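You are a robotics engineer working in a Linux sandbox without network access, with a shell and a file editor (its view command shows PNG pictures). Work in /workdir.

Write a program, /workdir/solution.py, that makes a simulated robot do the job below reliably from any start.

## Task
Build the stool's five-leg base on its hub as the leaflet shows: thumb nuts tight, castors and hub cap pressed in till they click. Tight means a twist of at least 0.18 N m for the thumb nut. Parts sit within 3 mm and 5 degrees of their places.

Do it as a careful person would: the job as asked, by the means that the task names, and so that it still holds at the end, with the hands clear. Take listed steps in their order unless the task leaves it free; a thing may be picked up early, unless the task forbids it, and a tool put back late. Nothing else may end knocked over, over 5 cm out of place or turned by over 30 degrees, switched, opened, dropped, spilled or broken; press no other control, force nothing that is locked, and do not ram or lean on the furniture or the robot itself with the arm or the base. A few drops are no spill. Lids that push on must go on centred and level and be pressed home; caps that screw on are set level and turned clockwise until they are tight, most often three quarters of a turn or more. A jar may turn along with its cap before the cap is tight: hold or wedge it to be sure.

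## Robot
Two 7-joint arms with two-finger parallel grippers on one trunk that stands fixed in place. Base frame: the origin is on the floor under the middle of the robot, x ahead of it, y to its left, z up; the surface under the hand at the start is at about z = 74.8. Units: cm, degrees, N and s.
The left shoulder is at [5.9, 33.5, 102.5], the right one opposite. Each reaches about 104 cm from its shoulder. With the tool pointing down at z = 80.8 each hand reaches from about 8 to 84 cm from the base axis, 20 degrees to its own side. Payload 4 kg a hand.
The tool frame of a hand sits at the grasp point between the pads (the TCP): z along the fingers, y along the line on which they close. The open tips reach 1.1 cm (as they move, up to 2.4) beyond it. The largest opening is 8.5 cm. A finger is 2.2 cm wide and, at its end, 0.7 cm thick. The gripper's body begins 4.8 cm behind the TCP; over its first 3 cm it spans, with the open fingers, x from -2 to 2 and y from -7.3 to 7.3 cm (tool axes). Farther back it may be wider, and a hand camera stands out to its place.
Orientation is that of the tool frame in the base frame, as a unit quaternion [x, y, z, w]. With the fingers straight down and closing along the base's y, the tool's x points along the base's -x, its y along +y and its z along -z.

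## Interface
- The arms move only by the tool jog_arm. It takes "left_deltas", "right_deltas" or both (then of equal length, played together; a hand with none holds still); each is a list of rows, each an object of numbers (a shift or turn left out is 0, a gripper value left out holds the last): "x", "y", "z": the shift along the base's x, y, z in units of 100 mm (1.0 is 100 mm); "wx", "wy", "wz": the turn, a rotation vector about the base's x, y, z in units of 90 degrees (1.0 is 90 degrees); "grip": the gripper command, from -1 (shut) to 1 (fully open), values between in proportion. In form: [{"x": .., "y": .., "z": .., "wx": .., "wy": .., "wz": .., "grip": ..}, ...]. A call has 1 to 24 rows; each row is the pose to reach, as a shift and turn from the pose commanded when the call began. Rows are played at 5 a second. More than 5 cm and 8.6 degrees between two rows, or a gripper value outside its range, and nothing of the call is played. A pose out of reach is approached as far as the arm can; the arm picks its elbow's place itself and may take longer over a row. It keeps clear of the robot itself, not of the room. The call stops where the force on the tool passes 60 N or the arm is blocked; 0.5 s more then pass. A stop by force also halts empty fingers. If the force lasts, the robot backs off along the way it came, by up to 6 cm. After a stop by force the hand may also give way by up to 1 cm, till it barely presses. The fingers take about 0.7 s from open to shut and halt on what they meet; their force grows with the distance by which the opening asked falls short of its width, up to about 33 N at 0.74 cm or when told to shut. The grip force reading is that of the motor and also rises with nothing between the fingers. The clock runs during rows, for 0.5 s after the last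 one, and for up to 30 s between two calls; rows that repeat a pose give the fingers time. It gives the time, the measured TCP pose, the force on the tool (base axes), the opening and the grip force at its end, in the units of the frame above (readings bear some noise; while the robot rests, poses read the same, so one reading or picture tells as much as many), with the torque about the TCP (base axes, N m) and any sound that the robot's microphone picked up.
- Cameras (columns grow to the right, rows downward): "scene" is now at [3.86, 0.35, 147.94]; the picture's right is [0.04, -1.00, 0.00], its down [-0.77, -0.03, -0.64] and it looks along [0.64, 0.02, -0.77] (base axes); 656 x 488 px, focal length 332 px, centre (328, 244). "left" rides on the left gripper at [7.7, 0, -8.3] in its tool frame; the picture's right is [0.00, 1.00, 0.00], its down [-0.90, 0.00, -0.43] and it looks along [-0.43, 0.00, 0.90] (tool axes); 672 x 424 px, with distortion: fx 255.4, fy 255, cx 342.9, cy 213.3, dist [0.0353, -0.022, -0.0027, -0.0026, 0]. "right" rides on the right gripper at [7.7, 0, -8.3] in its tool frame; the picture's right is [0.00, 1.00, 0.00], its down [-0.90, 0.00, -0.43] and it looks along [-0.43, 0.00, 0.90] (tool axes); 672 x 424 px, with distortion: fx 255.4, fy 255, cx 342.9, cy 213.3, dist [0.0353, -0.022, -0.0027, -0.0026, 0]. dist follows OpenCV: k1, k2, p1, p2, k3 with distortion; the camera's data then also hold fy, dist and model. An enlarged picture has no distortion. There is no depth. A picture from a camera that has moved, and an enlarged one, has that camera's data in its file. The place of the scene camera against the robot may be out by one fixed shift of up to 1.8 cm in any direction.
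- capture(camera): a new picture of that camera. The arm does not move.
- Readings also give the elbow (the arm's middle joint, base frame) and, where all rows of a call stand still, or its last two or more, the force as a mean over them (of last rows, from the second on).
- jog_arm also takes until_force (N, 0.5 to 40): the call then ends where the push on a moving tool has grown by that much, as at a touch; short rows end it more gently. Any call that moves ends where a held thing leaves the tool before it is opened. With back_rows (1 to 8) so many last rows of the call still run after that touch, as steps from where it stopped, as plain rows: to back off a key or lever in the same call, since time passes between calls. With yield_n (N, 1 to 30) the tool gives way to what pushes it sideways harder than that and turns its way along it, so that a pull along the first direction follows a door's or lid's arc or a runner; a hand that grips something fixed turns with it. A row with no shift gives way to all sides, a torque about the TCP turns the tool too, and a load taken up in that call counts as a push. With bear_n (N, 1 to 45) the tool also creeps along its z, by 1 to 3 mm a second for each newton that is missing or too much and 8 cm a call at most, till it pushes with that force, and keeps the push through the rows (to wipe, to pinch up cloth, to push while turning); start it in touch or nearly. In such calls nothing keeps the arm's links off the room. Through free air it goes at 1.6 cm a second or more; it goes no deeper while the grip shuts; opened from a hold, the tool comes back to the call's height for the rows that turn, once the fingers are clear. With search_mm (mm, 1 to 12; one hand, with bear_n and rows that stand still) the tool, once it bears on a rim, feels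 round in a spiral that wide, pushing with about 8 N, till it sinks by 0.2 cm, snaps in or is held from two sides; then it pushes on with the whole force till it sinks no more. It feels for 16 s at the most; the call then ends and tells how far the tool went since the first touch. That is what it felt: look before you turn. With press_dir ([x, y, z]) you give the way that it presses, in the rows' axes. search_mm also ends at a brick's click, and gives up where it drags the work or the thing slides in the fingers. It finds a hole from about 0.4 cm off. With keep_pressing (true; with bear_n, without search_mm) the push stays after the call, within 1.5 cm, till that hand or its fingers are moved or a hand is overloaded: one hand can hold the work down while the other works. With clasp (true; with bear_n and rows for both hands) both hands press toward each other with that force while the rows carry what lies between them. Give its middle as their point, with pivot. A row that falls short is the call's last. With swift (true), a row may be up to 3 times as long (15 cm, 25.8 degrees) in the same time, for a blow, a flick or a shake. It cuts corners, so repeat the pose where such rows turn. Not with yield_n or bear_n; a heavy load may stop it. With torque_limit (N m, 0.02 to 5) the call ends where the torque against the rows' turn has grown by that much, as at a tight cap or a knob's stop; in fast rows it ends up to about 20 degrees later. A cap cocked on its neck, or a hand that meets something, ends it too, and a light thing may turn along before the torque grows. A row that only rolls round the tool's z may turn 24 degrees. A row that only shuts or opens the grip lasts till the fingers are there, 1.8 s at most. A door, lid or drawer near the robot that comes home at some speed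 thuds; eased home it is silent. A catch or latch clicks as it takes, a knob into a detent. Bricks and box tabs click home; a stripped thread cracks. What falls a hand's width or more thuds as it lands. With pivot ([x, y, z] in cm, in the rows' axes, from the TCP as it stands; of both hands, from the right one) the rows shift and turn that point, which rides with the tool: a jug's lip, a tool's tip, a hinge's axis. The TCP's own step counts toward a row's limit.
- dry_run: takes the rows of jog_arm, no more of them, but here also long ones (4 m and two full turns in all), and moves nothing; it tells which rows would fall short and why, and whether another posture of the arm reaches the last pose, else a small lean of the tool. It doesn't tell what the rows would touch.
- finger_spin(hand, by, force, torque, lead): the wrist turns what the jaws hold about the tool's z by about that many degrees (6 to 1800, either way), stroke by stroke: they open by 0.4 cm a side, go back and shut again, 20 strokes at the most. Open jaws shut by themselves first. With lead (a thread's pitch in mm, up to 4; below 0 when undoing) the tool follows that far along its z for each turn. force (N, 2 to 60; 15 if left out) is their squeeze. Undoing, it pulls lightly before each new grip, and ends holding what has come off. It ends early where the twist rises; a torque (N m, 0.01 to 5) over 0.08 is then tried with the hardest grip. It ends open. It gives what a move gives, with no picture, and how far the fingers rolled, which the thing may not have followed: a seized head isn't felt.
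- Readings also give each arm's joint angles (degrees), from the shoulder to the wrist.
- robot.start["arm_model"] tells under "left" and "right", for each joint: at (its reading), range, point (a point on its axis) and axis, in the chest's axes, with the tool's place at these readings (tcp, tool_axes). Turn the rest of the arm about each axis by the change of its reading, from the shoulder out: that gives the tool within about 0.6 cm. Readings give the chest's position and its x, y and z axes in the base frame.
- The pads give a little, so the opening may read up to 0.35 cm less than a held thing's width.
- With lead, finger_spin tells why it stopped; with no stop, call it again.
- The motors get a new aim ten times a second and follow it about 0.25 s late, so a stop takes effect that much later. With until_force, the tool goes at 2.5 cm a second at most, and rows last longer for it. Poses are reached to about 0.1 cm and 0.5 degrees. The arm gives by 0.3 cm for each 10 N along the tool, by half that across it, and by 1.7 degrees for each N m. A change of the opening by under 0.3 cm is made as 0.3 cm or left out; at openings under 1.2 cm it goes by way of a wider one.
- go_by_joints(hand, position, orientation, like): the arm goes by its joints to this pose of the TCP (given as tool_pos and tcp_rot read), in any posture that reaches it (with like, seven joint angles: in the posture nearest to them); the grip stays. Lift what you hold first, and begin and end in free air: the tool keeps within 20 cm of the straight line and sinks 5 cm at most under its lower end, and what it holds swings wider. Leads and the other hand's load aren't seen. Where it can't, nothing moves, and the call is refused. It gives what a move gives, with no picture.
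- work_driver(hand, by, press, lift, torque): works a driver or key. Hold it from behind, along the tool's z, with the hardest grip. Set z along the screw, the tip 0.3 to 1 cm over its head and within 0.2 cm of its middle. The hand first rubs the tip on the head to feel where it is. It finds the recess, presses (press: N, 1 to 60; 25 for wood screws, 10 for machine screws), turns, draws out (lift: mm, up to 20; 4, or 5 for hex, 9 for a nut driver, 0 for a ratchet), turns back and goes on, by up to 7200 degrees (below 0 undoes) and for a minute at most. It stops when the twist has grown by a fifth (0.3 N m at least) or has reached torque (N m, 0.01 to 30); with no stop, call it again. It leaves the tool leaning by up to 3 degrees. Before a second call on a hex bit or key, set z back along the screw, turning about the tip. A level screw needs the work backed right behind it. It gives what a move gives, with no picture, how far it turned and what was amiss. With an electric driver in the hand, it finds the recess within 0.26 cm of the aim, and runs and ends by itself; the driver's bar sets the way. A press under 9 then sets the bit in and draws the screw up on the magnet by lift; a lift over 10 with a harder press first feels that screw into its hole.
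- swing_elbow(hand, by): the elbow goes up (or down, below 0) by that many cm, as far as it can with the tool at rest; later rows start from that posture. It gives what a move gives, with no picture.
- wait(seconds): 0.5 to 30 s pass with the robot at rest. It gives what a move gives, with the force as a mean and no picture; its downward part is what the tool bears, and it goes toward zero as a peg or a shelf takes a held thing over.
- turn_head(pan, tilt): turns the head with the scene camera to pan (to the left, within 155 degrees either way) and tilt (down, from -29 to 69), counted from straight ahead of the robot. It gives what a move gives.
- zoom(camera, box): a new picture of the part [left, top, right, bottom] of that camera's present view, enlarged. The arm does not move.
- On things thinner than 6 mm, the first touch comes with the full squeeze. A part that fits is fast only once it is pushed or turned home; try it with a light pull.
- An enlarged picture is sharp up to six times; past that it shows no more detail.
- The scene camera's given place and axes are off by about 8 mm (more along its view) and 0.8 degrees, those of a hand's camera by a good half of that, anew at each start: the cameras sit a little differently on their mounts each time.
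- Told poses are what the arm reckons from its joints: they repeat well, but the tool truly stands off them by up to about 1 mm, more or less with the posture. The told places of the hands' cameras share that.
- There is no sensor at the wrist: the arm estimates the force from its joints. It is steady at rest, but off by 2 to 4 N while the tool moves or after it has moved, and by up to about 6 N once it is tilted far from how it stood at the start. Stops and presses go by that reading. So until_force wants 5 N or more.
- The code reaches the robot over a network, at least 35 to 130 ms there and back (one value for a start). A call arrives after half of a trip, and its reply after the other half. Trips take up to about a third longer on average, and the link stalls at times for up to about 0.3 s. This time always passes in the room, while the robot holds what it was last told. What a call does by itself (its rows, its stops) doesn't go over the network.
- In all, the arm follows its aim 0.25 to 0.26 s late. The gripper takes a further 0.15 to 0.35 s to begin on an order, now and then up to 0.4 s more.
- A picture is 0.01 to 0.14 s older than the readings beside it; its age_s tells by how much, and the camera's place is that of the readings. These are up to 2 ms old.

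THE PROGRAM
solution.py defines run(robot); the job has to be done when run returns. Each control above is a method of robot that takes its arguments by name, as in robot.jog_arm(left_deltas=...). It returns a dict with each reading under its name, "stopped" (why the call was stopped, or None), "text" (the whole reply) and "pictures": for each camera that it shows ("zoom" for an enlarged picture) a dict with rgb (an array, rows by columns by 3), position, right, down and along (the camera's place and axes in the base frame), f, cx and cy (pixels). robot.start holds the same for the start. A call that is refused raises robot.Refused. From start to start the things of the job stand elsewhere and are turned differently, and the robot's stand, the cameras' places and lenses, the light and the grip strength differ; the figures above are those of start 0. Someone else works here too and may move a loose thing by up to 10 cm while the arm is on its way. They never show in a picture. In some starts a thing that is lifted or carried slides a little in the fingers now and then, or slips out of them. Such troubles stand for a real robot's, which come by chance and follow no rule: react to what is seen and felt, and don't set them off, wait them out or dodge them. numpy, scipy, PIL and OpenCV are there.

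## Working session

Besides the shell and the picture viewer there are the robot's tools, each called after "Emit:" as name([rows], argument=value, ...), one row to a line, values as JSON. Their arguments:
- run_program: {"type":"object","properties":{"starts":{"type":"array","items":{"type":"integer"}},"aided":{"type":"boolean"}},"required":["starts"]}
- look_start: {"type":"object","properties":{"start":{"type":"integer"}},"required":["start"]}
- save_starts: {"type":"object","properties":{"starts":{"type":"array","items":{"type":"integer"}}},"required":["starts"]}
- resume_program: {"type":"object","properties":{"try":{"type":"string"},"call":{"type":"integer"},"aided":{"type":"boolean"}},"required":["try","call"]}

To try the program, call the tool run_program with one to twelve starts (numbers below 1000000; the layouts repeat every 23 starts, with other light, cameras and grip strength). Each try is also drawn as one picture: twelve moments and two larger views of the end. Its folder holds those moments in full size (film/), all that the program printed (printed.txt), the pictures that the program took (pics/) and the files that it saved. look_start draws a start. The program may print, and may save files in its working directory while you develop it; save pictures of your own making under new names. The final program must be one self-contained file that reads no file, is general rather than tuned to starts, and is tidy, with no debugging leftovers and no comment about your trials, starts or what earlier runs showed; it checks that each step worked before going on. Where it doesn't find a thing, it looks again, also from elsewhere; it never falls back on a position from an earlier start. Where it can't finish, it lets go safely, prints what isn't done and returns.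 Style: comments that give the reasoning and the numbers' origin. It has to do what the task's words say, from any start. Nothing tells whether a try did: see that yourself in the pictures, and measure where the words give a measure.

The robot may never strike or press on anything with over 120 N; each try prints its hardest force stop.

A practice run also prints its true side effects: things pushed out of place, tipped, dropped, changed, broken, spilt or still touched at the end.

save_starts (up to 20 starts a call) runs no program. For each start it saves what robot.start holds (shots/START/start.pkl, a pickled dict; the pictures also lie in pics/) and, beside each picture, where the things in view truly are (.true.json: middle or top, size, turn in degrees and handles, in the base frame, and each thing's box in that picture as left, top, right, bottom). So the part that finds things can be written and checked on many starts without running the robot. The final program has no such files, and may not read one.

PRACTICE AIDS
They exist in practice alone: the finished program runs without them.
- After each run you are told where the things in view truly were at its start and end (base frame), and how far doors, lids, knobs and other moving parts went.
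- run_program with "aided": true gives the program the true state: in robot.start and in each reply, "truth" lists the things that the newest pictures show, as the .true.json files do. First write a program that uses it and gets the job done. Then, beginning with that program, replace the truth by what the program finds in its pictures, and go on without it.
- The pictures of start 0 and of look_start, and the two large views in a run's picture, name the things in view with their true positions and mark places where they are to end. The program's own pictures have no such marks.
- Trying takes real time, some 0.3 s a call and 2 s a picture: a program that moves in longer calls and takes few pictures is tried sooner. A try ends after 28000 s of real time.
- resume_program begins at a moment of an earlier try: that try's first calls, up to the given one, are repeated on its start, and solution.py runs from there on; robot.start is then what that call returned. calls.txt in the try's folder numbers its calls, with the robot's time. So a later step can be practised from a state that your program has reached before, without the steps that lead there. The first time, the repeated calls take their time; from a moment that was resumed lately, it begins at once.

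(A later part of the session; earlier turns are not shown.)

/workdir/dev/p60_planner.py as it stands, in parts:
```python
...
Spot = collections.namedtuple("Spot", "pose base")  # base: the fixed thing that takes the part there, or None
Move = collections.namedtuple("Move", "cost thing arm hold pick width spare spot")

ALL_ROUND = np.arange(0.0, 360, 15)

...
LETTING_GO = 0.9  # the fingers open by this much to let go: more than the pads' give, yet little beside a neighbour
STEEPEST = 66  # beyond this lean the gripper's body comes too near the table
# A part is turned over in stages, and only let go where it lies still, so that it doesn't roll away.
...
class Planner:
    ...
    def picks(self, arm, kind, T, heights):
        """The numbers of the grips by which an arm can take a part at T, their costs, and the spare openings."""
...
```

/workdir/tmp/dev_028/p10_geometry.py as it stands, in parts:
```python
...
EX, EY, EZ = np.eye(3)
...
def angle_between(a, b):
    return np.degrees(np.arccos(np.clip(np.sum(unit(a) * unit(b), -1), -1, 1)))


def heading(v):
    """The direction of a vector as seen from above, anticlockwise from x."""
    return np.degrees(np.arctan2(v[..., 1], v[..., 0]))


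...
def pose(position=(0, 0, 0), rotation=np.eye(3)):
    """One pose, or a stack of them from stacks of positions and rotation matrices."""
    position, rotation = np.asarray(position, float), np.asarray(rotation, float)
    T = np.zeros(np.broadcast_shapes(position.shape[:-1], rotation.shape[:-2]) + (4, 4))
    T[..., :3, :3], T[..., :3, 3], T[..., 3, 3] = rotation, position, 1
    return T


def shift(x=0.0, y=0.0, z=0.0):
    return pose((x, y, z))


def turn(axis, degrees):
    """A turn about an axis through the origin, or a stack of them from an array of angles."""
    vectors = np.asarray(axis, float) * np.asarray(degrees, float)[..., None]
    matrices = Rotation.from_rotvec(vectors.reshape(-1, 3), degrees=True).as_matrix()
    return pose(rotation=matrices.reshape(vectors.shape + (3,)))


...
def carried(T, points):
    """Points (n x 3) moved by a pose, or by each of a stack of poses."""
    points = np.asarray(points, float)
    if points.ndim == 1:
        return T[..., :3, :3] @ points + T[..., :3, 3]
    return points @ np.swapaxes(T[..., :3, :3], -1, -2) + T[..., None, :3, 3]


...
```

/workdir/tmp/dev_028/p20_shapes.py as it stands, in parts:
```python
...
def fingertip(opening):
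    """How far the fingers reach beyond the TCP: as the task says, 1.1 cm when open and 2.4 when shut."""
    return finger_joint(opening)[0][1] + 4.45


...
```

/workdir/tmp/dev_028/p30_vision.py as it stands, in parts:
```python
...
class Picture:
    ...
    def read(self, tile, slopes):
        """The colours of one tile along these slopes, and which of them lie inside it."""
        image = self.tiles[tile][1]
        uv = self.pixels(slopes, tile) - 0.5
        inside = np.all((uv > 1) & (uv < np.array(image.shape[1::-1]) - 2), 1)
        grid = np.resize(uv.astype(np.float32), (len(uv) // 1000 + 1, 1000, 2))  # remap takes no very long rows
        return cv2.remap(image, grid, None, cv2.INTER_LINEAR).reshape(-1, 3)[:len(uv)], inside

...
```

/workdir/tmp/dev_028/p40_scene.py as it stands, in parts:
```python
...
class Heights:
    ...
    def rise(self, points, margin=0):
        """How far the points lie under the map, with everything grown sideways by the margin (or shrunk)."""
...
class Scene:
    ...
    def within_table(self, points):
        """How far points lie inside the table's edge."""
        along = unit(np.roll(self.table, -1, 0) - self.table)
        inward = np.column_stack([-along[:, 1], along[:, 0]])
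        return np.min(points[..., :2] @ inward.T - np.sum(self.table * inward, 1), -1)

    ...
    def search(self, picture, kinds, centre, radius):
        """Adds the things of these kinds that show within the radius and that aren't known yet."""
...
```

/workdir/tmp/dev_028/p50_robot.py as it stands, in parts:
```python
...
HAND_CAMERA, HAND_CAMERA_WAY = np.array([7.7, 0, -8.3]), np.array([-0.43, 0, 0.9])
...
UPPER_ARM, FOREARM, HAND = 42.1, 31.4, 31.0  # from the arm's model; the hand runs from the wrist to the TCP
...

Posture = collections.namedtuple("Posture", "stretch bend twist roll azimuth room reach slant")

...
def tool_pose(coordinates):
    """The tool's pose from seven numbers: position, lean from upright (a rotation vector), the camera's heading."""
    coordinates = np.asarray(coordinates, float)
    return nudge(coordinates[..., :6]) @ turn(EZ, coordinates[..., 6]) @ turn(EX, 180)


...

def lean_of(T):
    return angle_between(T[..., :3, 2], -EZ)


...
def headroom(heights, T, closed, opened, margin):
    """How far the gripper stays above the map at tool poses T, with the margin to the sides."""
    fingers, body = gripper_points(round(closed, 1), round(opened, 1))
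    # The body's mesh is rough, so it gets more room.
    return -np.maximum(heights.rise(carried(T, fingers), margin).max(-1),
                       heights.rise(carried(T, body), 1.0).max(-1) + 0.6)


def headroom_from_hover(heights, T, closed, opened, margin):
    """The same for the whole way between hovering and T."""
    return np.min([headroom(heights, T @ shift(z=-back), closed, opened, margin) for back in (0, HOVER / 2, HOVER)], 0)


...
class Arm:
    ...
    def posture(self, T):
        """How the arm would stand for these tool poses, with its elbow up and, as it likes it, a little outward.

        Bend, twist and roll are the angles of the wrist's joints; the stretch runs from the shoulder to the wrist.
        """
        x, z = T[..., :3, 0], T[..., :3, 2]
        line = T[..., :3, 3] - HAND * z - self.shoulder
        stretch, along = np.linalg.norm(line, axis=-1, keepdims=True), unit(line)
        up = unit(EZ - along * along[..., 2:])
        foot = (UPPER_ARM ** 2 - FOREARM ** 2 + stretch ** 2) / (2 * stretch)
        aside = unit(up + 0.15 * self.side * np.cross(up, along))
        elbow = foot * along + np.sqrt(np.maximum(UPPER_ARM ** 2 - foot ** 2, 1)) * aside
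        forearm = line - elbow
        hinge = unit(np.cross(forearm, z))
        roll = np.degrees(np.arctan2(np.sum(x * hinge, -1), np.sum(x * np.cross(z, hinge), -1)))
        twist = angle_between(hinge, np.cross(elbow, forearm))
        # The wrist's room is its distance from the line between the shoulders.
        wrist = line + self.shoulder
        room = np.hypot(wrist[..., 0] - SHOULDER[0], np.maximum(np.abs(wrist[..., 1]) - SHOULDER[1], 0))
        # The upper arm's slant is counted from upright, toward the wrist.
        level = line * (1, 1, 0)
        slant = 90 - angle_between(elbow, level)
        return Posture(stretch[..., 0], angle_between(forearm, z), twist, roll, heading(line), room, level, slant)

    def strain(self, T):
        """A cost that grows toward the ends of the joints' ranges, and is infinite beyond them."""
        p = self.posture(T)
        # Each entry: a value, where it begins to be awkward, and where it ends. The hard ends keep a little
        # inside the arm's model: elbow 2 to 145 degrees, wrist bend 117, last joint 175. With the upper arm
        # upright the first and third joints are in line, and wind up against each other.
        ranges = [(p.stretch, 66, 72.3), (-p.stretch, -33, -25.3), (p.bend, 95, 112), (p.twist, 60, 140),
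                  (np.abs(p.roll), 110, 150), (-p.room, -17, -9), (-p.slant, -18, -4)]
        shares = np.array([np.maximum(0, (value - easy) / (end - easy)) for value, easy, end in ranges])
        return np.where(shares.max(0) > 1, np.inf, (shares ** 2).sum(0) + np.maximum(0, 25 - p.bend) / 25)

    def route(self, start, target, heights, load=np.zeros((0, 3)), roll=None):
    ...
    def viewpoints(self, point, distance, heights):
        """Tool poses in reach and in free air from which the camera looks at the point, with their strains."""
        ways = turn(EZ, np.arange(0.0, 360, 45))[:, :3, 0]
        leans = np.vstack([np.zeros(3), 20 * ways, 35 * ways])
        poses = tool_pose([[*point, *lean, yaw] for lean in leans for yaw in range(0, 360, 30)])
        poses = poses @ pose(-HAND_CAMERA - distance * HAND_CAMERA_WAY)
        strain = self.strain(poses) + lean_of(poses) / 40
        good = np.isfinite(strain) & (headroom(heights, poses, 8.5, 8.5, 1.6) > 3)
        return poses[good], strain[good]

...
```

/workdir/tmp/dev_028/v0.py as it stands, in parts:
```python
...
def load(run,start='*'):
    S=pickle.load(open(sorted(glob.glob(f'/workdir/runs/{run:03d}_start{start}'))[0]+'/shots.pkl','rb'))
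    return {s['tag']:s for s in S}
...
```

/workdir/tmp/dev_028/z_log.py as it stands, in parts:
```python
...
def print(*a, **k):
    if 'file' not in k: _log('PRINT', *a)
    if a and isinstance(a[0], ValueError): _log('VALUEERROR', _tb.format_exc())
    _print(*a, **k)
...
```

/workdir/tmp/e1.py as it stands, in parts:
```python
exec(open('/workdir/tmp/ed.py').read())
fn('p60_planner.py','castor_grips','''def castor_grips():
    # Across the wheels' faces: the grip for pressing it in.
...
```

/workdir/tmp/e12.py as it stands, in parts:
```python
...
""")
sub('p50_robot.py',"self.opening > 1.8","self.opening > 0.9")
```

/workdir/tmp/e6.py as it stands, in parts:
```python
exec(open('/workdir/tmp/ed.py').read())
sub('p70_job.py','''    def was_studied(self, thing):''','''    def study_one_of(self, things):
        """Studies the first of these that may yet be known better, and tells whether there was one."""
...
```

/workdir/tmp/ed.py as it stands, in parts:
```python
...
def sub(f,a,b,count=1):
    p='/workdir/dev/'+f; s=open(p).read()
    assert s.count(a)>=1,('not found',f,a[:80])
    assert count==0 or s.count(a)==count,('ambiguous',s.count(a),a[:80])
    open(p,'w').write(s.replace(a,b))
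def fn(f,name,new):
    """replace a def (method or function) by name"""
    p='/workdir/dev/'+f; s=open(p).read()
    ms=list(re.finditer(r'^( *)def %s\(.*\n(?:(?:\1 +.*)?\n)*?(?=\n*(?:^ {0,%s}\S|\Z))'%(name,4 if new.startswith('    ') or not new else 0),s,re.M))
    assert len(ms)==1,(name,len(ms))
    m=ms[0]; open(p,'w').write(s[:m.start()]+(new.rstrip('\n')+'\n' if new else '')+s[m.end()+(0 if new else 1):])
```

View /workdir/tmp/a.png

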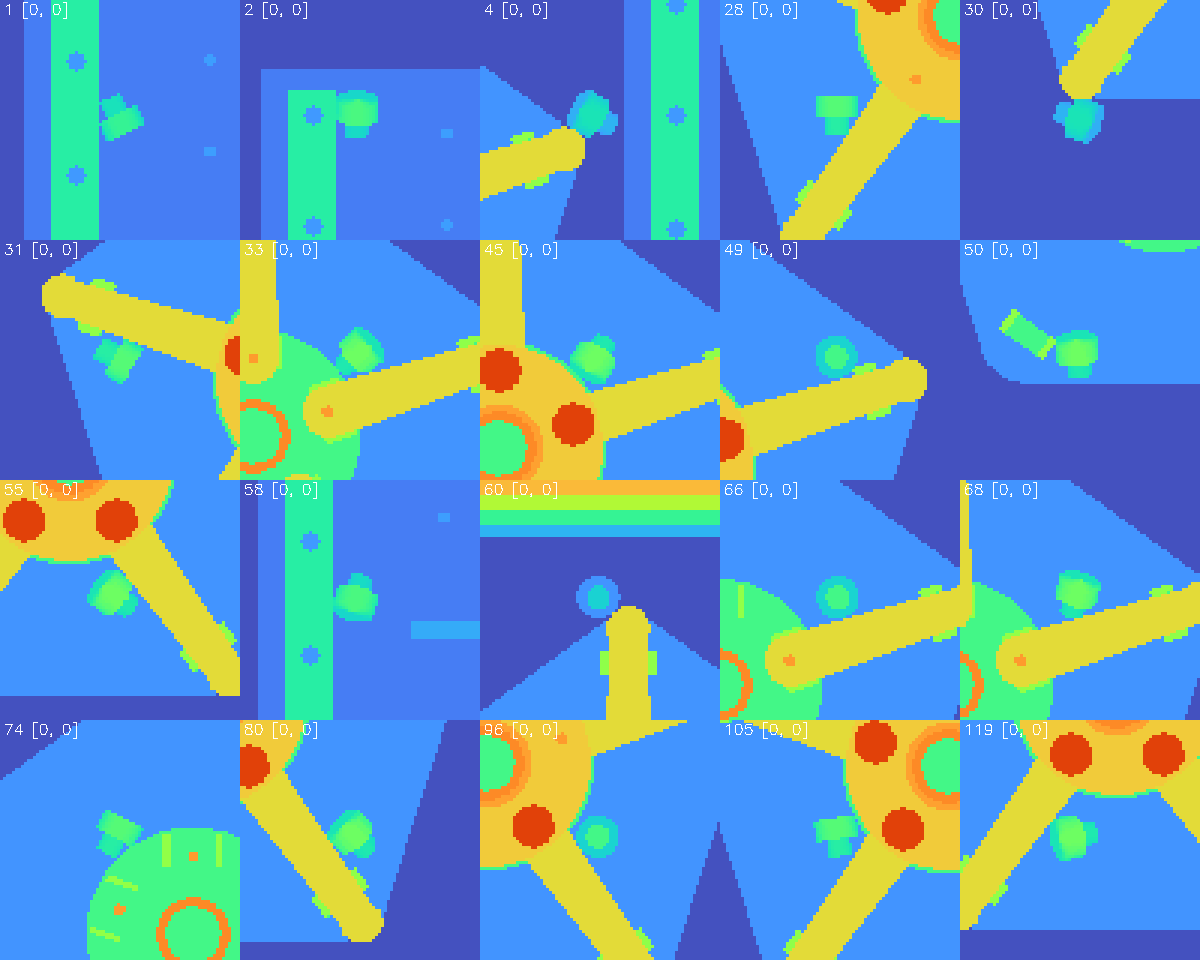

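```bash
cd /workdir; cat dev/z_log.py; head -c 1500 runs/031_start219/calls.log; echo; cat ev.sh
```

```text
# ======================= development logging (not part of the solution) =======================
import pickle as _pk, time as _tm, traceback as _tb, sys as _sys
np.set_printoptions(precision=2, suppress=True, linewidth=200)
_LOG = open('log.txt', 'w', buffering=1); _CALLS = open('calls.log', 'w', buffering=1)
_D = dict(n=0, job=None, truth=None, t0=_tm.time(), clock=0)
def _log(*a): print('#%d t%.0f' % (_D['n'], _D['clock']), *a, file=_LOG)
_print = print
def print(*a, **k):
    if 'file' not in k: _log('PRINT', *a)
    if a and isinstance(a[0], ValueError): _log('VALUEERROR', _tb.format_exc())
    _print(*a, **k)
def _wrap(cls, name, before=None, after=None):
    f = getattr(cls, name)
    def g(self, *a, **k):
        c = before(self, *a, **k) if before else None
        r = f(self, *a, **k)
        if after: after(self, r, c, *a, **k)
        return r
    setattr(cls, name, g)
def _after_call(self, r, c, control, **k):
    _D['n'] += 1; _D['clock'] = r.get('clock', _D['clock'])
    if r.get('truth'): _D['truth'] = r['truth']
    h = k.get('hand') or next((x[:-7] for x in k if x.endswith('_deltas')), None)
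    opt = {a: b for a, b in k.items() if not a.endswith('_deltas') and a not in ('hand', 'box')}
    rows = k.get(str(h) + '_deltas')
    s = '%d t%.0f %s %s %s %s' % (_D['n'], _D['clock'], control, h or '', len(rows) if rows else '', opt or '')
    if rows and 'grip' in rows[0]: s += ' grip %.1f' % ((rows[0]['grip'] + 1) * 4.25)
    if h and h + '_tool_pos' in r: s += ' p%s F%s T%s w%s q%s' % (r[h + '_tool_pos'], r[h + '_force'], r[h + '_torque'], r[h + '_grip_width'], np.round(r[h + '_joint angles']).astype(int).tolist())
    ex = {a: b for a, b in r.items() if not a.startswith(('left_', 'right_', 'chest', 'head', 'stopped')) and 'allow' not in a and a not in ('text', 'pictures', 'clock', 'truth')}
    print(s, r.get('stopped') or '', ex or '', file=_CALLS)
    if r.get('heard'): _log('   heard', r['heard'])
    if any('short' in a for a in r): _log('   short', [b for a, b in r.items() if 'short' in a][0][-170:])
    if r.get('stopped') and 'until_force' not in k and control != 'finger_spin': _log('   stopped', r['stopped'][:150], {a: b for a, b in ex.items() if 'went' in a})
    if control == 'finger_spin': _log('   spin', r.get('fingers rolled'), r.get('stopped'))
_wrap(Link, 'call', after=_after_call)
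def _state():
    j = _D['job']
    return dict(things=[(t.kind.name, t.pose.copy(), t.fixed, t.trust) for t in j.scene.things], table=j.scene.table, h=j.scene.table_height, bearing=j.scene.bearing)
def _after_pic(self, p, c, camera, boxes, **known):
    tiles = [dict(s, rgb=cv2.imencode('.png', s['rgb'])[1]) for s, _ in p.tiles]
    arm = next((a for a in _D['job'].arms if a.name == camera.name), None)
    p.tag = _D['n']
    _pk.dump(dict(_state(), tiles=tiles, cam=camera.name, mount=camera.mount, offset=known.get('offset', np.zeros(3)).copy(), tool=arm and arm.tool, opening=arm and arm.opening, hold=arm and arm.hold, truth=_D['truth']), open('look%04d.pkl' % _D['n'], 'wb'))
_wrap(Link, 'picture', after=_after_pic)
def _desc(t): return '%s%s/%.0f e%.2f' % (t.kind.name, t.centre.round(1), angle_between(t.pose[:3, 2], EZ), t.trust)
def _mv(m): return '%s %s -> %s%s c%.1f w%.1f+%.1f lean %.0f/%.0f' % (m.arm.name, _desc(m.thing), m.spot.base.kind.name if m.spot.base else 'free', m.spot.pose[:3, 3].round(0), m.cost, m.width, m.spare, lean_of(m.pick), lean_of(m.spot.pose @ m.hold))
_wrap(Job, '__init__', after=lambda s, r, c, robot: _D.update(job=s))
_wrap(Job, 'inspect', before=lambda s, m: _log('inspect', _mv(m)))
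_wrap(Job, 'transfer', before=lambda s, m: _log('TRANSFER', _mv(m)))
_wrap(Job, 'look_everywhere', before=lambda s: _log('look everywhere; missing', [k.name for k in s.scene.missing(PARTS)]))
_wrap(Job, 'take', after=lambda s, r, c, m: None if r and abs(m.arm.opening - m.width) < .2 else _log('   take', r, m.arm.opening))
_wrap(Job, 'calibrate', after=lambda s, r, c, arm, first: _log('calibrated', arm.name, step_of(arm.camera.mount), arm.offset, step_of(s.scene.all(STAND)[0].pose)))
_wrap(Job, 'read_table', after=lambda s, r, c, p: _log('table', len(s.scene.things), [_desc(t) for t in s.scene.things if t.edges < .4 or t.kind in FIXTURES]))
def _tr(kind, T):
    names = {LEG: 'stool leg', RING: 'clamp ring', NUT: 'thumb nut', CASTOR: 'stool castor', CAP: 'hub cap'}
    c = carried(T, {LEG: (6.25, 0, 1.2), CASTOR: (0, 0, -1.4), NUT: (0, 0, 1.2), RING: (0, 0, .6), CAP: (0, 0, .9)}[kind])
    L = [t for t in _D['truth'] or [] if t['name'] == names[kind]]
    if not L: return ''
    t = min(L, key=lambda t: np.linalg.norm(c - t['centre']))
    return 'true%s/%s' % ((np.array(t['centre']) - c).round(2), t['tilt'])
def _after_sight(s, r, hold, arm, thing, spot):
    _log('   in hand', step_of(inverse(arm.hold) @ hold), 'goal', (r - spot.pose)[:3, 3], _tr(thing.kind, thing.pose))
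_wrap(Job, 'sight_in', before=lambda s, arm, thing, spot: arm.hold, after=_after_sight)
_wrap(Job, 'lower', after=lambda s, r, c, arm, kind, goal, spot: _log('   lower', r, step_of(inverse(goal) @ arm.tool @ inverse(arm.hold)), 'F', arm.reading('force')))
_wrap(Planner, 'refuge', after=lambda s, r, c, m: _log('   refuge', r and r.pose[:3, 3], r and r.pose[2, :3], r and lean_of(r.pose @ m.arm.hold)))
def _after_sits(s, r, c, p, thing, goal, length, degrees):
    T = fit(s.scene, [p], thing, goal, leeway((0.2, 0.2, 0.3), 3), (0.6, 0.4, 0.25, 0.15, 0.1))
    _log('   sits' if degrees < 12 else '   between', r, 'e%.2f' % np.divide(*edge_evidence(s.scene, p, thing, T)), carried(T - goal, thing.kind.shape.middle), '%.1f' % turned_apart(thing.kind, T, goal), _tr(thing.kind, goal))
    if r and degrees < 12: _D['idle'] = 0
_wrap(Job, 'lift', after=lambda s, r, c, arm, h: r or _log('   lift stuck', arm.reading('force')))
_wrap(Job, 'sits_at', after=_after_sits)
_wrap(Scene, 'cross_check', after=lambda s, r, c, pics, t: _log('   cross', len(pics), _desc(s.things[-1]), s.things[-1].pose[2, :3], _tr(t.kind, s.things[-1].pose)))
_wrap(Job, 'review', before=lambda s: _log('review'))
_wrap(Job, 'study', before=lambda s, arm, t: _log('   study', _desc(t)))
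class _Abort(Exception): pass
def _before_step(s):
    _D['idle'] = _D.get('idle', -20) + 1
    if _D["idle"] > 45: raise _Abort()
_wrap(Job, 'step', before=_before_step)
def _before_refresh(s, p, c, r): return [(t.kind, t.pose.copy(), t.centre) for t in s.loose()], _tm.process_time()
def _after_refresh(s, r, c, p, centre, radius):
    old, t0 = c; out = []
    for t in s.loose():
        d = [np.linalg.norm(t.centre - x) for k, T, x in old if k is t.kind]
        if (not d or min(d) > .6) and len(old) > 0: out.append('new ' + _desc(t))
    for k, T, x in old:
        if not any(np.linalg.norm(t.centre - x) < .6 for t in s.loose(k)): out.append('gone %s%s' % (k.name, x.round(1)))
    if out or _tm.process_time() - t0 > 8: _log('   refresh %.0fs' % (_tm.process_time() - t0), '; '.join(out))
_wrap(Scene, 'refresh', before=_before_refresh, after=_after_refresh)
_run = run
def run(robot):
    try: _run(robot)
    except _Abort: _log('ABORT')
    except BaseException:
        _log('CRASH', _tb.format_exc()); raise
    finally: _log('end real %.0f s, %d MB' % (_tm.time() - _D['t0'], __import__('resource').getrusage(0).ru_maxrss / 1024))
1 t1 turn_head   {'pan': -0.4, 'tilt': 50}  
2 t4 jog_arm left 13  p[42.55, 50.36, 104.75] F[1.6, -0.3, -0.1] T[0.07, 0.27, 0.0] w8.53 q[-23, 14, 3, 90, -1, 76, 118]  
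3 t7 jog_arm left 12  p[30.01, 73.02, 99.02] F[0.9, -0.6, -0.3] T[0.01, 0.3, -0.02] w8.53 q[-43, 25, 25, 87, -11, 71, 79]  
4 t8 swing_elbow left  {'by': 15} p[30.03, 73.02, 99.01] F[1.1, -0.3, -0.8] T[-0.02, 0.32, -0.02] w8.53 q[-43, 25, 25, 87, -11, 71, 79]  {'left hand out of reach, approached as far as the arm can': 'row 1'}
5 t12 jog_arm right 15  p[45.93, -45.7, 102.35] F[-0.7, 0.8, 2.4] T[-0.33, -0.07, 0.09] w8.53 q[-30, 18, -17, 91, 5, 73, 111]  
6 t16 jog_arm right 15  p[29.83, -73.11, 99.06] F[0.1, 0.3, 1.1] T[-0.1, 0.01, -0.02] w8.53 q[-53, 24, 10, 86, -4, 70, 73]  
7 t17 swing_elbow right  {'by': 15} p[29.82, -73.12, 99.07] F[0.0, 0.3, 1.2] T[-0.12, -0.01, -0.02] w8.53 q[-53, 24, 10, 86, -4, 70, 73]  {'right hand out of reach, approached as far as the arm can': 'row 1'}
8 t17 capture   {'camera': 'scene'}  {'taken': ''}
9 t17 zoom   {'camera': 'scene'}  {'3.36 times; it has an f, cx and cy of its own': ''}
10 t17 zoom   {'camera': 'scene'}  {'3.36 times; it has an f, cx and cy of its own': ''}
11 t17 zoom   {'camera': 'scene'}  {'3.36 times; it has an f, cx and cy of its own': ''}
12 t17 zoom   {'camera': 'scene'}  {'3.36 times; it has an f, cx and cy of its own': ''}
13 t17 zoom   {'camera': 'scene'}  {'3.36 times; it has an f, cx and cy of its own': ''}
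14 t17 zoom   {'camera': 'scene'}  {'3.36 ti
#!/bin/bash
# ev.sh run start [from] [lines]: events from call number on, shortened
f=$(printf "runs/%03d_start%s/log.txt" $1 $2)
awk -v a=${3:-0} '{n=substr($1,2)+0} n>=a' $f | sed -E 's/ t[0-9]+ +/ /; s/thumb nut/nut/g; s/\[ +/[/g; s/ +/ /g; s/; the commanded pose.*//; s/the twist at the wrist rose to the torque asked for/TIGHT/; s/0\.0+\b/0/g; s/-?0\. /0 /g' | head -${4:-40} | cut -c1-${5:-190}
```

```bash
cd /workdir; sed -n 1,110p dev/p10_geometry.py; cat tmp/audit.py | head -60
```

```text
# ----------------------------------------------------------------------------------------------
# Poses and meshes. Lengths are in cm and angles in degrees; a pose is a 4 x 4 matrix.
# ----------------------------------------------------------------------------------------------

EX, EY, EZ = np.eye(3)


def unit(v):
    return v / (np.linalg.norm(v, axis=-1, keepdims=True) + 1e-12)


def angle_between(a, b):
    return np.degrees(np.arccos(np.clip(np.sum(unit(a) * unit(b), -1), -1, 1)))


def heading(v):
    """The direction of a vector as seen from above, anticlockwise from x."""
    return np.degrees(np.arctan2(v[..., 1], v[..., 0]))


def wrapped(angle, period=360):
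    return (angle + period / 2) % period - period / 2


def pose(position=(0, 0, 0), rotation=np.eye(3)):
    """One pose, or a stack of them from stacks of positions and rotation matrices."""
    position, rotation = np.asarray(position, float), np.asarray(rotation, float)
    T = np.zeros(np.broadcast_shapes(position.shape[:-1], rotation.shape[:-2]) + (4, 4))
    T[..., :3, :3], T[..., :3, 3], T[..., 3, 3] = rotation, position, 1
    return T


def shift(x=0.0, y=0.0, z=0.0):
    return pose((x, y, z))


def turn(axis, degrees):
    """A turn about an axis through the origin, or a stack of them from an array of angles."""
    vectors = np.asarray(axis, float) * np.asarray(degrees, float)[..., None]
    matrices = Rotation.from_rotvec(vectors.reshape(-1, 3), degrees=True).as_matrix()
    return pose(rotation=matrices.reshape(vectors.shape + (3,)))


def nudge(step):
    """The pose of six numbers: a shift and a rotation vector."""
    step = np.asarray(step, float)
    return pose(step[..., :3], Rotation.from_rotvec(step[..., 3:], degrees=True).as_matrix())


def step_of(T):
    """The inverse of nudge."""
    return np.concatenate([T[..., :3, 3], Rotation.from_matrix(T[..., :3, :3]).as_rotvec(degrees=True)], -1)


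def swing(a, b):
    """The shortest turn that takes direction a to direction b."""
    axis = np.cross(a, b)
    if np.linalg.norm(axis) < 1e-9:
        axis = np.cross(a, EX if abs(a[0]) < 0.9 else EY)
    return turn(unit(axis), angle_between(a, b))


def are_near(poses, T, length, degrees):
    """Whether a pose, or each of a stack, is within so many cm and degrees of T."""
    distance = np.linalg.norm(poses[..., :3, 3] - T[:3, 3], axis=-1)
    trace = np.sum(poses[..., :3, :3] * T[:3, :3], (-1, -2))
    return (distance < length) & (trace > 1 + 2 * np.cos(np.radians(degrees)))


def inverse(T):
    return np.linalg.inv(T)


def carried(T, points):
    """Points (n x 3) moved by a pose, or by each of a stack of poses."""
    points = np.asarray(points, float)
    if points.ndim == 1:
        return T[..., :3, :3] @ points + T[..., :3, 3]
    return points @ np.swapaxes(T[..., :3, :3], -1, -2) + T[..., None, :3, 3]


# The paints that things have. The gripper and the room around the table may have any colour.
# A piece of a mesh is a pair: flat quads (n x 4 x 3), and their paints.
BLACK, DARK, GREY, STEEL, RED, BRASS, BLUE, WOOD, TABLE, PAPER, GRIPPER, ROOM = range(12)


def lathe(profile, paint, sides=40, arc=(0, 360), at=np.eye(4)):
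    """A profile of (radius, height) points, running upward on the outside, swept round z."""
    angles = np.radians(np.linspace(*arc, sides + 1))
    r, z = np.array(profile, float).T
    v = np.stack([np.outer(r, np.cos(angles)), np.outer(r, np.sin(angles)), np.outer(z, np.ones(sides + 1))], -1)
    quads = np.stack([v[:-1, :-1], v[:-1, 1:], v[1:, 1:], v[1:, :-1]], 2).reshape(-1, 4, 3)
    paints = np.repeat(np.broadcast_to(paint, len(r) - 1), sides)
    if arc[1] - arc[0] < 360 and profile[0] == profile[-1]:
        quads, paints = np.concatenate([quads, [v[:4, 0], v[3::-1, -1]]]), np.append(paints, paints[:2])
    return carried(at, quads), paints


def rod(radius, low, high, paint, sides=20, at=np.eye(4)):
    return lathe([(0, low), (radius, low), (radius, high), (0, high)], paint, sides, at=at)


def prism(outline, low, high, paint, at=np.eye(4)):
    """An anticlockwise outline, each point of it visible from its middle, drawn out along z."""
    a = np.array(outline, float)
    b, middle = np.roll(a, -1, 0), np.broadcast_to(a.mean(0), a.shape)
    a0, b0, m0, a1, b1, m1 = (np.column_stack([p, np.full(len(a), z)]) for z in (low, high) for p in (a, b, middle))
    quads = np.concatenate([np.stack(q, 1) for q in ((a0, b0, b1, a1), (m1, m1, a1, b1), (m0, m0, b0, a0))])
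    return carried(at, quads), np.full(len(quads), paint)

# audit.py runs: things missing from the map for several looks, and things that moved although not held
import sys,glob,pickle,numpy as np,re
C={'leg':(6.25,0,1.2),'castor':(0,0,-1.4),'thumb nut':(0,0,1.2),'clamp ring':(0,0,.6)}
N={'stool leg':'leg','stool castor':'castor','thumb nut':'thumb nut','clamp ring':'clamp ring'}
for run in sys.argv[1:]:
  for D in sorted(glob.glob('/workdir/runs/%03d_start*'%int(run))):
    log=open(D+'/log.txt').read()
    tr=[int(m) for m in re.findall(r'^#(\d+) t\d+ TRANSFER',log,re.M)]
    if not tr: continue
    miss={}; out=[]; prev=None
    for f in sorted(glob.glob(D+'/look*.pkl')):
        n=int(f[-8:-4])
        if n<tr[0]-8: continue
        d=pickle.load(open(f,'rb')); T=[t for t in d['truth'] or [] if t['name'] in N]
        M=[(a,(b@np.array([*C[a],1]))[:3],fx,e) for a,b,fx,e in d['things'] if a in C]
        now={}
        for t in T:
            c=np.array(t['centre']); L=[np.linalg.norm(m[1]-c) for m in M if m[0]==N[t['name']]]
            if min(L,default=99)>2.0:
                key=(N[t['name']],*c.round(0)); now[key]=miss.get(key,[])+[n]
        for k,v in miss.items():
            if k not in now and len(v)>=3 and any(v[0]<x<v[-1] for x in tr): out.append('unmapped %s %s #%d-%d'%(k[0],np.array(k[1:]).astype(int),v[0],v[-1]))
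        miss=now
        if prev is not None and len(prev)==len(T):
            mv=[(a,b) for a,b in zip(prev,T) if a['name']==b['name'] and (np.linalg.norm(np.array(a['centre'])-b['centre'])>0.35)]
            tool=d['tool'][:3,3] if d['tool'] is not None else None
            for a,b in mv:
                held=any(p is not None and np.linalg.norm(p-np.array(x['centre']))<(9 if 'leg' in a['name'] else 6) and o<6.2 for p,o,x in((tool,d['opening'] or 9,b),(ptool,pop or 9,a)))
                if not held: out.append('moved %s %s->%s #%d'%(N[a['name']],a['centre'],b['centre'],n))
        prev=T; ptool=d['tool'][:3,3] if d['tool'] is not None else None; pop=d['opening']
    print(D.split('/')[-1],*out,sep='\n    ')
```

```bash
cd /workdir; cat > tmp/s7.py <<'EOF'
# smallest wrist bend per run, and where
import sys,glob,re,numpy as np
allq=[]
for run in sys.argv[1:]:
  for D in sorted(glob.glob('/workdir/runs/%03d_start*'%int(run))):
    try: Ls=open(D+'/calls.log').read().split('\n')
    except OSError: continue
    R=[(int(l.split()[0]),eval(re.search(r' q(\[.*?\])',l).group(1))) for l in Ls if ' q[' in l]
    q=np.array([r[1] for r in R]); k=np.argmin(q[:,5]); allq.append(q)
    if q[k,5]<18: print(D.split('/')[-1],'min bend',q[k,5],'#',R[k][0],q[k],'n<15:',(q[:,5]<15).sum(),'short',open(D+'/log.txt').read().count('fell short'))
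q=np.vstack(allq); print(len(allq),'runs',np.histogram(q[:,5],[-120,0,5,10,15,20,25,30,40,60,120])[0])
EOF
python tmp/s7.py 22 23 24 25 26 27 31; grep -n "fell short" runs/02[4-7]*/log.txt runs/031*/log.txt | cut -c1-150
```

```text
022_start47 min bend -5 # 171 [ 42  25   4 127 -51  -5 118] n<15: 8 short 0
022_start48 min bend 6 # 152 [ 59  43  24 109  16   6 -53] n<15: 8 short 0
022_start49 min bend 6 # 198 [ -4  35 -42 117  20   6 -81] n<15: 9 short 0
022_start50 min bend 14 # 736 [ 16  64 -34  68  15  14  26] n<15: 1 short 2
022_start52 min bend 5 # 631 [ -5  39 -40 112 -12   5 -42] n<15: 4 short 0
022_start54 min bend 7 # 152 [ 41  47   9  99  31   7 -49] n<15: 7 short 0
022_start56 min bend 16 # 326 [  5  45 -13  99  38  16  -9] n<15: 0 short 0
022_start61 min bend 14 # 731 [11 42 -8 99 72 14 98] n<15: 1 short 0
023_start62 min bend 13 # 686 [ 45  34  21 106 -18  13  91] n<15: 1 short 0
023_start64 min bend 16 # 312 [-22  33 -21 137  45  16  24] n<15: 0 short 0
023_start66 min bend 12 # 155 [ -9  36 -22 108   2  12 -79] n<15: 1 short 0
023_start68 min bend 13 # 171 [ 36  52  -2  85 -14  13  22] n<15: 2 short 0
023_start71 min bend 8 # 235 [ -4  35 -17 110  19   8 -98] n<15: 7 short 0
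023_start73 min bend -1 # 660 [ -2  35 -21 110 -36  -1 145] n<15: 5 short 0
023_start79 min bend -3 # 156 [ 43  39  -7 106 -36  -3 -32] n<15: 9 short 0
023_start81 min bend -87 # 465 [  4  64  57  59 101 -87 -74] n<15: 78 short 1
023_start84 min bend 13 # 113 [ 25  40 -22  97  -2  13 -79] n<15: 1 short 0
024_start101 min bend 14 # 722 [-15  44 -37 104 -35  14 -12] n<15: 1 short 0
024_start104 min bend 14 # 231 [ 12  30   0 111 -24  14 -68] n<15: 1 short 0
024_start107 min bend 11 # 113 [ 53  33   6 111 -43  11 130] n<15: 4 short 0
024_start110 min bend 12 # 318 [ -3  31   5 137 -12  12 -98] n<15: 3 short 0
024_start112 min bend 16 # 119 [ 15  31 -12 134  20  16  36] n<15: 0 short 0
024_start118 min bend -6 # 247 [ 82  40  36 127  34  -6 -75] n<15: 14 short 0
024_start73 min bend 9 # 595 [ 17  30   3 109 -26   9 111] n<15: 5 short 0
024_start79 min bend 12 # 923 [-12  53   5  86 -24  12  24] n<15: 3 short 0
024_start81 min bend 13 # 250 [-18  39 -24 123 -63  13 124] n<15: 6 short 0
026_start121 min bend 6 # 210 [ 64  45   6 102  42   6 -58] n<15: 7 short 3
026_start122 min bend -118 # 192 [ -67   81 -122   99  -95 -118  176] n<15: 8 short 1
026_start123 min bend -37 # 227 [   6   62  -35  118   56  -37 -134] n<15: 16 short 0
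026_start124 min bend 11 # 649 [  3  62 -38  79   5  11  44] n<15: 1 short 0
026_start125 min bend 7 # 138 [ 84  46  55 127  20   7 -48] n<15: 2 short 1
026_start126 min bend -16 # 721 [ 37  41  61 133  64 -16 150] n<15: 13 short 0
026_start127 min bend 14 # 404 [  1  31  12 136 -26  14 -56] n<15: 1 short 0
026_start128 min bend 7 # 507 [-18  28   2 139 -31   7  10] n<15: 8 short 0
027_start129 min bend 14 # 148 [-14  83 -67 105   8  14  54] n<15: 2 short 0
027_start130 min bend 10 # 113 [ 52  34   6 111 -50  10 136] n<15: 3 short 0
027_start131 min bend 3 # 146 [   2   34  -25  119   29    3 -117] n<15: 6 short 0
027_start133 min bend 15 # 360 [  3  31  13 137 -28  15 -82] n<15: 0 short 0
027_start134 min bend 2 # 861 [ -8  35 -23 109 -29   2 145] n<15: 25 short 0
027_start135 min bend 17 # 121 [ 13  31 -15 134  28  17  80] n<15: 0 short 0
027_start136 min bend 3 # 586 [ 34  32   0 110 -23   3  13] n<15: 6 short 0
027_start137 min bend 9 # 181 [  8  38 -15 104 -38   9 147] n<15: 3 short 0
027_start150 min bend -4 # 159 [ 49  31  20 124  62  -4 -79] n<15: 9 short 1
031_start219 min bend -118 # 261 [ -51  119 -150  113  -98 -118  175] n<15: 30 short 2
50 runs [   90    43    80   106   197   447   810  2323  9841 13590]
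runs/026_start121/log.txt:35:#135 t260 PRINT the left arm fell short of a pose
runs/026_start121/log.txt:37:#139 t266 PRINT the left arm fell short of a pose
runs/026_start121/log.txt:57:#217 t415 PRINT the left arm fell short of a pose; it is set down to be taken anew
runs/026_start122/log.txt:32:#186 t337 PRINT the right arm fell short of a pose
runs/026_start125/log.txt:39:#184 t428 PRINT the left arm fell short of a pose
runs/027_start150/log.txt:29:#159 t309 PRINT the right arm fell short of a pose
runs/031_start219/log.txt:51:#259 t520 PRINT the right arm fell short of a pose; it is set down to be taken anew
runs/031_start219/log.txt:53:#261 t523 PRINT the right arm fell short of a pose
```

```bash
cd /workdir; cat > tmp/s8.py <<'EOF'
exec(open('/workdir/tmp/t10.py').read().split("if __name__")[0])
import re
out=[]
for run in (24,26,27,31):
  for D in sorted(glob.glob('/workdir/runs/%03d_start*'%run)):
    R={int(l.split()[0]):(l.split()[3],eval(re.search(r' q(\[.*?\])',l).group(1))) for l in open(D+'/calls.log') if ' q[' in l}
    for f in sorted(glob.glob(D+'/look*.pkl')):
        n=int(f[-8:-4]); k=max([k for k in R if k<n],default=None)
        if k is None or R[k][1][5]>30: continue
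        d=pickle.load(open(f,'rb'))
        if d['tool'] is None or d['cam']!=R[k][0]: continue
        a=Arm(L,d['cam'],0); p=a.posture(d['tool']); out.append((p.bend,p.twist,R[k][1][5],R[k][1][4],lean_of(d['tool'])))
        if R[k][1][5]<10: print(D[-12:],n,'pred bend %.0f twist %.0f'%(p.bend,p.twist),'true',R[k][1],'lean %.0f'%lean_of(d['tool']))
o=np.array(out); pickle.dump(o,open('/workdir/tmp/s8.pkl','wb'))
for lo,hi in((0,10),(10,15),(15,20),(20,25),(25,30),(30,60)):
    m=(o[:,0]>=lo)&(o[:,0]<hi); print(lo,hi,m.sum(),np.percentile(o[m,2],[0,10,50,90]) if m.any() else '')
EOF
python tmp/s8.py
```

```text
024_start118 243 pred bend 30 twist 78 true [100, 29, 52, 130, -34, 7, -6] lean 30
024_start118 250 pred bend 27 twist 102 true [82, 39, 36, 127, 34, -6, -75] lean 30
026_start121 213 pred bend 16 twist 75 true [64, 45, 6, 102, 42, 6, -58] lean 30
026_start123 154 pred bend 18 twist 74 true [45, 48, 14, 99, 0, 6, -21] lean 30
026_start123 217 pred bend 47 twist 124 true [2, 78, -65, 110, -2, -17, -67] lean 64
026_start123 226 pred bend 56 twist 120 true [-10, 83, -66, 118, 2, -17, -63] lean 66
026_start125 140 pred bend 48 twist 86 true [84, 46, 55, 127, 20, 7, -48] lean 41
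026_start125 355 pred bend 5 twist 63 true [-28, 39, -9, 106, -72, 7, -88] lean 35
026_start126 709 pred bend 51 twist 94 true [48, 53, 55, 126, 54, 2, 53] lean 45
026_start126 723 pred bend 31 twist 105 true [37, 41, 61, 133, 64, -16, 150] lean 35
026_start126 729 pred bend 51 twist 95 true [49, 54, 57, 127, 3, 0, 103] lean 45
026_start126 736 pred bend 50 twist 107 true [37, 62, 51, 122, 4, -8, 103] lean 45
026_start128 470 pred bend 8 twist 46 true [-18, 29, 4, 139, -39, 8, 93] lean 7
026_start128 510 pred bend 9 twist 49 true [-19, 28, 2, 139, -31, 7, 10] lean 7
027_start134 873 pred bend 42 twist 88 true [90, 50, 45, 107, 20, 8, 95] lean 43
027_start134 882 pred bend 43 twist 87 true [90, 50, 45, 107, 21, 9, 93] lean 43
027_start136 589 pred bend 31 twist 108 true [87, 78, 52, 62, -67, 4, 8] lean 60
027_start150 756 pred bend 30 twist 79 true [-45, 56, -50, 104, -4, 9, -111] lean 45
031_start219 254 pred bend 13 twist 123 true [-34, 50, -55, 129, -66, -19, -66] lean 30
031_start219 397 pred bend 42 twist 100 true [9, 74, -61, 95, -14, 2, 73] lean 61
031_start219 407 pred bend 47 twist 99 true [-2, 76, -64, 103, -8, 3, 72] lean 62
0 10 3 [7.  7.  7.  7.8]
10 15 4 [-19.   -9.7  12.   14.8]
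15 20 23 [ 6.  14.  17.  20.8]
20 25 39 [10.  19.8 22.  26. ]
25 30 91 [-6. 22. 27. 29.]
30 60 92 [-17.    7.1  26.   30. ]
```

```bash
cd /workdir; cat > tmp/s8.py <<'EOF'
exec(open('/workdir/tmp/t10.py').read().split("if __name__")[0])
import re
def least(a,T):
    z=T[:3,2]; line=T[:3,3]-HAND*z-a.shoulder; s=np.linalg.norm(line)
    return angle_between(z,line)-np.degrees(np.arccos(np.clip((FOREARM**2+s*s-UPPER_ARM**2)/(2*FOREARM*s),-1,1)))
out=[]
for run in (24,26,27,31):
  for D in sorted(glob.glob('/workdir/runs/%03d_start*'%run)):
    R={int(l.split()[0]):(l.split()[3],eval(re.search(r' q(\[.*?\])',l).group(1))) for l in open(D+'/calls.log') if ' q[' in l}
    for f in sorted(glob.glob(D+'/look*.pkl')):
        n=int(f[-8:-4]); k=max([k for k in R if k<n],default=None)
        if k is None or R[k][1][5]>40: continue
        d=pickle.load(open(f,'rb'))
        if d['tool'] is None or d['cam']!=R[k][0]: continue
        a=Arm(L,d['cam'],0); p=a.posture(d['tool']); lb=least(a,d['tool']); out.append((lb,p.twist,R[k][1][5],R[k][1][4],lean_of(d['tool']),p.bend))
        if R[k][1][5]<10: print(D[-12:],n,'least %.0f pred bend %.0f twist %.0f'%(lb,p.bend,p.twist),'true',R[k][1],'lean %.0f'%lean_of(d['tool']))
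o=np.array(out); pickle.dump(o,open('/workdir/tmp/s8.pkl','wb'))
for lo,hi in((-60,0),(0,5),(5,10),(10,15),(15,20),(20,25),(25,30),(30,60)):
    m=(o[:,0]>=lo)&(o[:,0]<hi); print(lo,hi,m.sum(),np.percentile(o[m,2],[0,10,50,90]) if m.any() else '')
EOF
python tmp/s8.py
```

```text
024_start118 243 least 7 pred bend 30 twist 78 true [100, 29, 52, 130, -34, 7, -6] lean 30
024_start118 250 least -4 pred bend 27 twist 102 true [82, 39, 36, 127, 34, -6, -75] lean 30
026_start121 213 least 5 pred bend 16 twist 75 true [64, 45, 6, 102, 42, 6, -58] lean 30
026_start123 154 least 7 pred bend 18 twist 74 true [45, 48, 14, 99, 0, 6, -21] lean 30
026_start123 217 least -17 pred bend 47 twist 124 true [2, 78, -65, 110, -2, -17, -67] lean 64
026_start123 226 least -17 pred bend 56 twist 120 true [-10, 83, -66, 118, 2, -17, -63] lean 66
026_start125 140 least 7 pred bend 48 twist 86 true [84, 46, 55, 127, 20, 7, -48] lean 41
026_start125 355 least 2 pred bend 5 twist 63 true [-28, 39, -9, 106, -72, 7, -88] lean 35
026_start126 709 least 2 pred bend 51 twist 94 true [48, 53, 55, 126, 54, 2, 53] lean 45
026_start126 723 least -7 pred bend 31 twist 105 true [37, 41, 61, 133, 64, -16, 150] lean 35
026_start126 729 least 1 pred bend 51 twist 95 true [49, 54, 57, 127, 3, 0, 103] lean 45
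026_start126 736 least -8 pred bend 50 twist 107 true [37, 62, 51, 122, 4, -8, 103] lean 45
026_start128 470 least 6 pred bend 8 twist 46 true [-18, 29, 4, 139, -39, 8, 93] lean 7
026_start128 510 least 6 pred bend 9 twist 49 true [-19, 28, 2, 139, -31, 7, 10] lean 7
027_start134 873 least 8 pred bend 42 twist 88 true [90, 50, 45, 107, 20, 8, 95] lean 43
027_start134 882 least 9 pred bend 43 twist 87 true [90, 50, 45, 107, 21, 9, 93] lean 43
027_start136 589 least 3 pred bend 31 twist 108 true [87, 78, 52, 62, -67, 4, 8] lean 60
027_start150 756 least 9 pred bend 30 twist 79 true [-45, 56, -50, 104, -4, 9, -111] lean 45
031_start219 254 least -7 pred bend 13 twist 123 true [-34, 50, -55, 129, -66, -19, -66] lean 30
031_start219 397 least 3 pred bend 42 twist 100 true [9, 74, -61, 95, -14, 2, 73] lean 61
031_start219 407 least 3 pred bend 47 twist 99 true [-2, 76, -64, 103, -8, 3, 72] lean 62
-60 0 12 [-19.  -17.    7.5  37.6]
0 5 7 [ 0.   1.2  3.  15.4]
5 10 18 [ 6.   6.7  9.5 21.3]
10 15 30 [11.  12.  16.5 34.1]
15 20 50 [15. 17. 20. 32.]
20 25 71 [20. 22. 25. 32.]
25 30 133 [24.  26.2 29.  33. ]
30 60 286 [30. 32. 37. 40.]
```

```bash
cd /workdir; cat > tmp/e2.py <<'EOF'
exec(open('/workdir/tmp/ed.py').read())
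R='p50_robot.py'; P='p60_planner.py'; J='p70_job.py'
sub(R,'"stretch bend twist roll azimuth room reach slant")','"stretch bend least_bend twist roll azimuth room reach slant")')
sub(R,'''        twist = angle_between(hinge, np.cross(elbow, forearm))
''','''        twist = angle_between(hinge, np.cross(elbow, forearm))
        # When the hand leans sideways, the arm may swing its elbow to where the wrist is bent least.
        bend, least_bend = angle_between(forearm, z), angle_between(line, z) - angle_between(line, forearm)
''')
sub(R,'''        return Posture(stretch[..., 0], angle_between(forearm, z), twist, roll, heading(line), room, level, slant)
''','''        return Posture(stretch[..., 0], bend, least_bend, twist, roll, heading(line), room, level, slant)
''')
sub(R,'''        return np.where(shares.max(0) > 1, np.inf, (shares ** 2).sum(0) + np.maximum(0, 25 - p.bend) / 25)
''','''        # A straight wrist has two joints in line as well, and may flip over to its other side.
        straightness = np.maximum(0, 25 - p.least_bend) / 12
        return np.where(shares.max(0) > 1, np.inf, (shares ** 2).sum(0) + straightness ** 2)
''')
sub(R,'''        ways = turn(EZ, np.arange(0.0, 360, 45))[:, :3, 0]
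        leans = np.vstack([np.zeros(3), 20 * ways, 35 * ways])
        poses = tool_pose([[*point, *lean, yaw] for lean in leans for yaw in range(0, 360, 30)])
        poses = poses @ pose(-HAND_CAMERA - distance * HAND_CAMERA_WAY)
''','''        poses = poses_at(point) @ pose(-HAND_CAMERA - distance * HAND_CAMERA_WAY)
''')
sub(R,'''def lean_of(T):''','''def poses_at(point):
    """Tool poses at a point, upright or leaning to any side, and turned any way."""
    ways = turn(EZ, np.arange(0.0, 360, 45))[:, :3, 0]
    leans = np.vstack([np.zeros(3), 20 * ways, 35 * ways])
    return tool_pose([[*point, *lean, yaw] for lean in leans for yaw in range(0, 360, 30)])


def lean_of(T):''')
sub(P,'''Move = collections.namedtuple("Move", "cost thing arm hold pick width spare spot")
''','''Move = collections.namedtuple("Move", "cost thing arm hold pick width spare spot")
Drag = collections.namedtuple("Drag", "cost thing arm touch way")
''')
sub(P,'''STEEPEST = 66''','''DRAG_LENGTH = 3.0  # this frees enough room beside a part for an open finger
STEEPEST = 66''')
fn(P,'hems_in','''    def count_picks(self, kind, T, heights):
        return sum(len(self.picks(arm, kind, T, heights)[0]) for arm in self.arms)

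    def hems_in(self, other, thing):
        """Whether there are far more ways to take a thing once the other is gone."""
        now, then = (self.count_picks(thing.kind, thing.pose, heights)
                     for heights in (self.heights(thing), self.heights(thing, other)))
        return then > 2 * now

    def drags(self, thing):
        """The ways to draw a hemmed-in part into the open, with the tips of the shut fingers on its top."""
        kind, heights = thing.kind, self.heights(thing)
        points = carried(thing.pose, kind.shape.edge_points)
        bare = points[heights.rise(points, 0.6) < 0.3]
        if not len(bare):
            return
        touches = poses_at(bare[bare[:, 2] > bare[:, 2].max() - 0.25].mean(0)) @ shift(z=-fingertip(0))
        touches = touches[headroom_from_hover(heights, touches, 0, 0, 0.2) > 0]
        now = self.count_picks(kind, thing.pose, heights)
        for way in DRAG_LENGTH * turn(EZ, ALL_ROUND)[:, :3, 0]:
            path = pose(np.linspace(0 * way, way, 7))
            # It may touch something already, but mustn't be drawn any further into it, nor toward the table's edge.
            blocked = np.mean(heights.rise(carried(path, points), -0.2) > 0.3, 1)
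            inside = self.scene.within_table(carried(path, thing.centre))
            if blocked.max() > blocked[0] + 0.01 or inside[-1] < min(inside[0], 10):
                continue
            gain = np.log((self.count_picks(kind, path[-1] @ thing.pose, heights) + 1) / (now + 1))
            clear = touches[headroom(heights, path[:, None] @ touches, 0, 0, 0.2).min(0) > 0] if gain > 0.7 else []
            for arm, touch in itertools.product(self.arms, clear):
                pass
''')
EOF
echo draft only
```

```text
draft only
```

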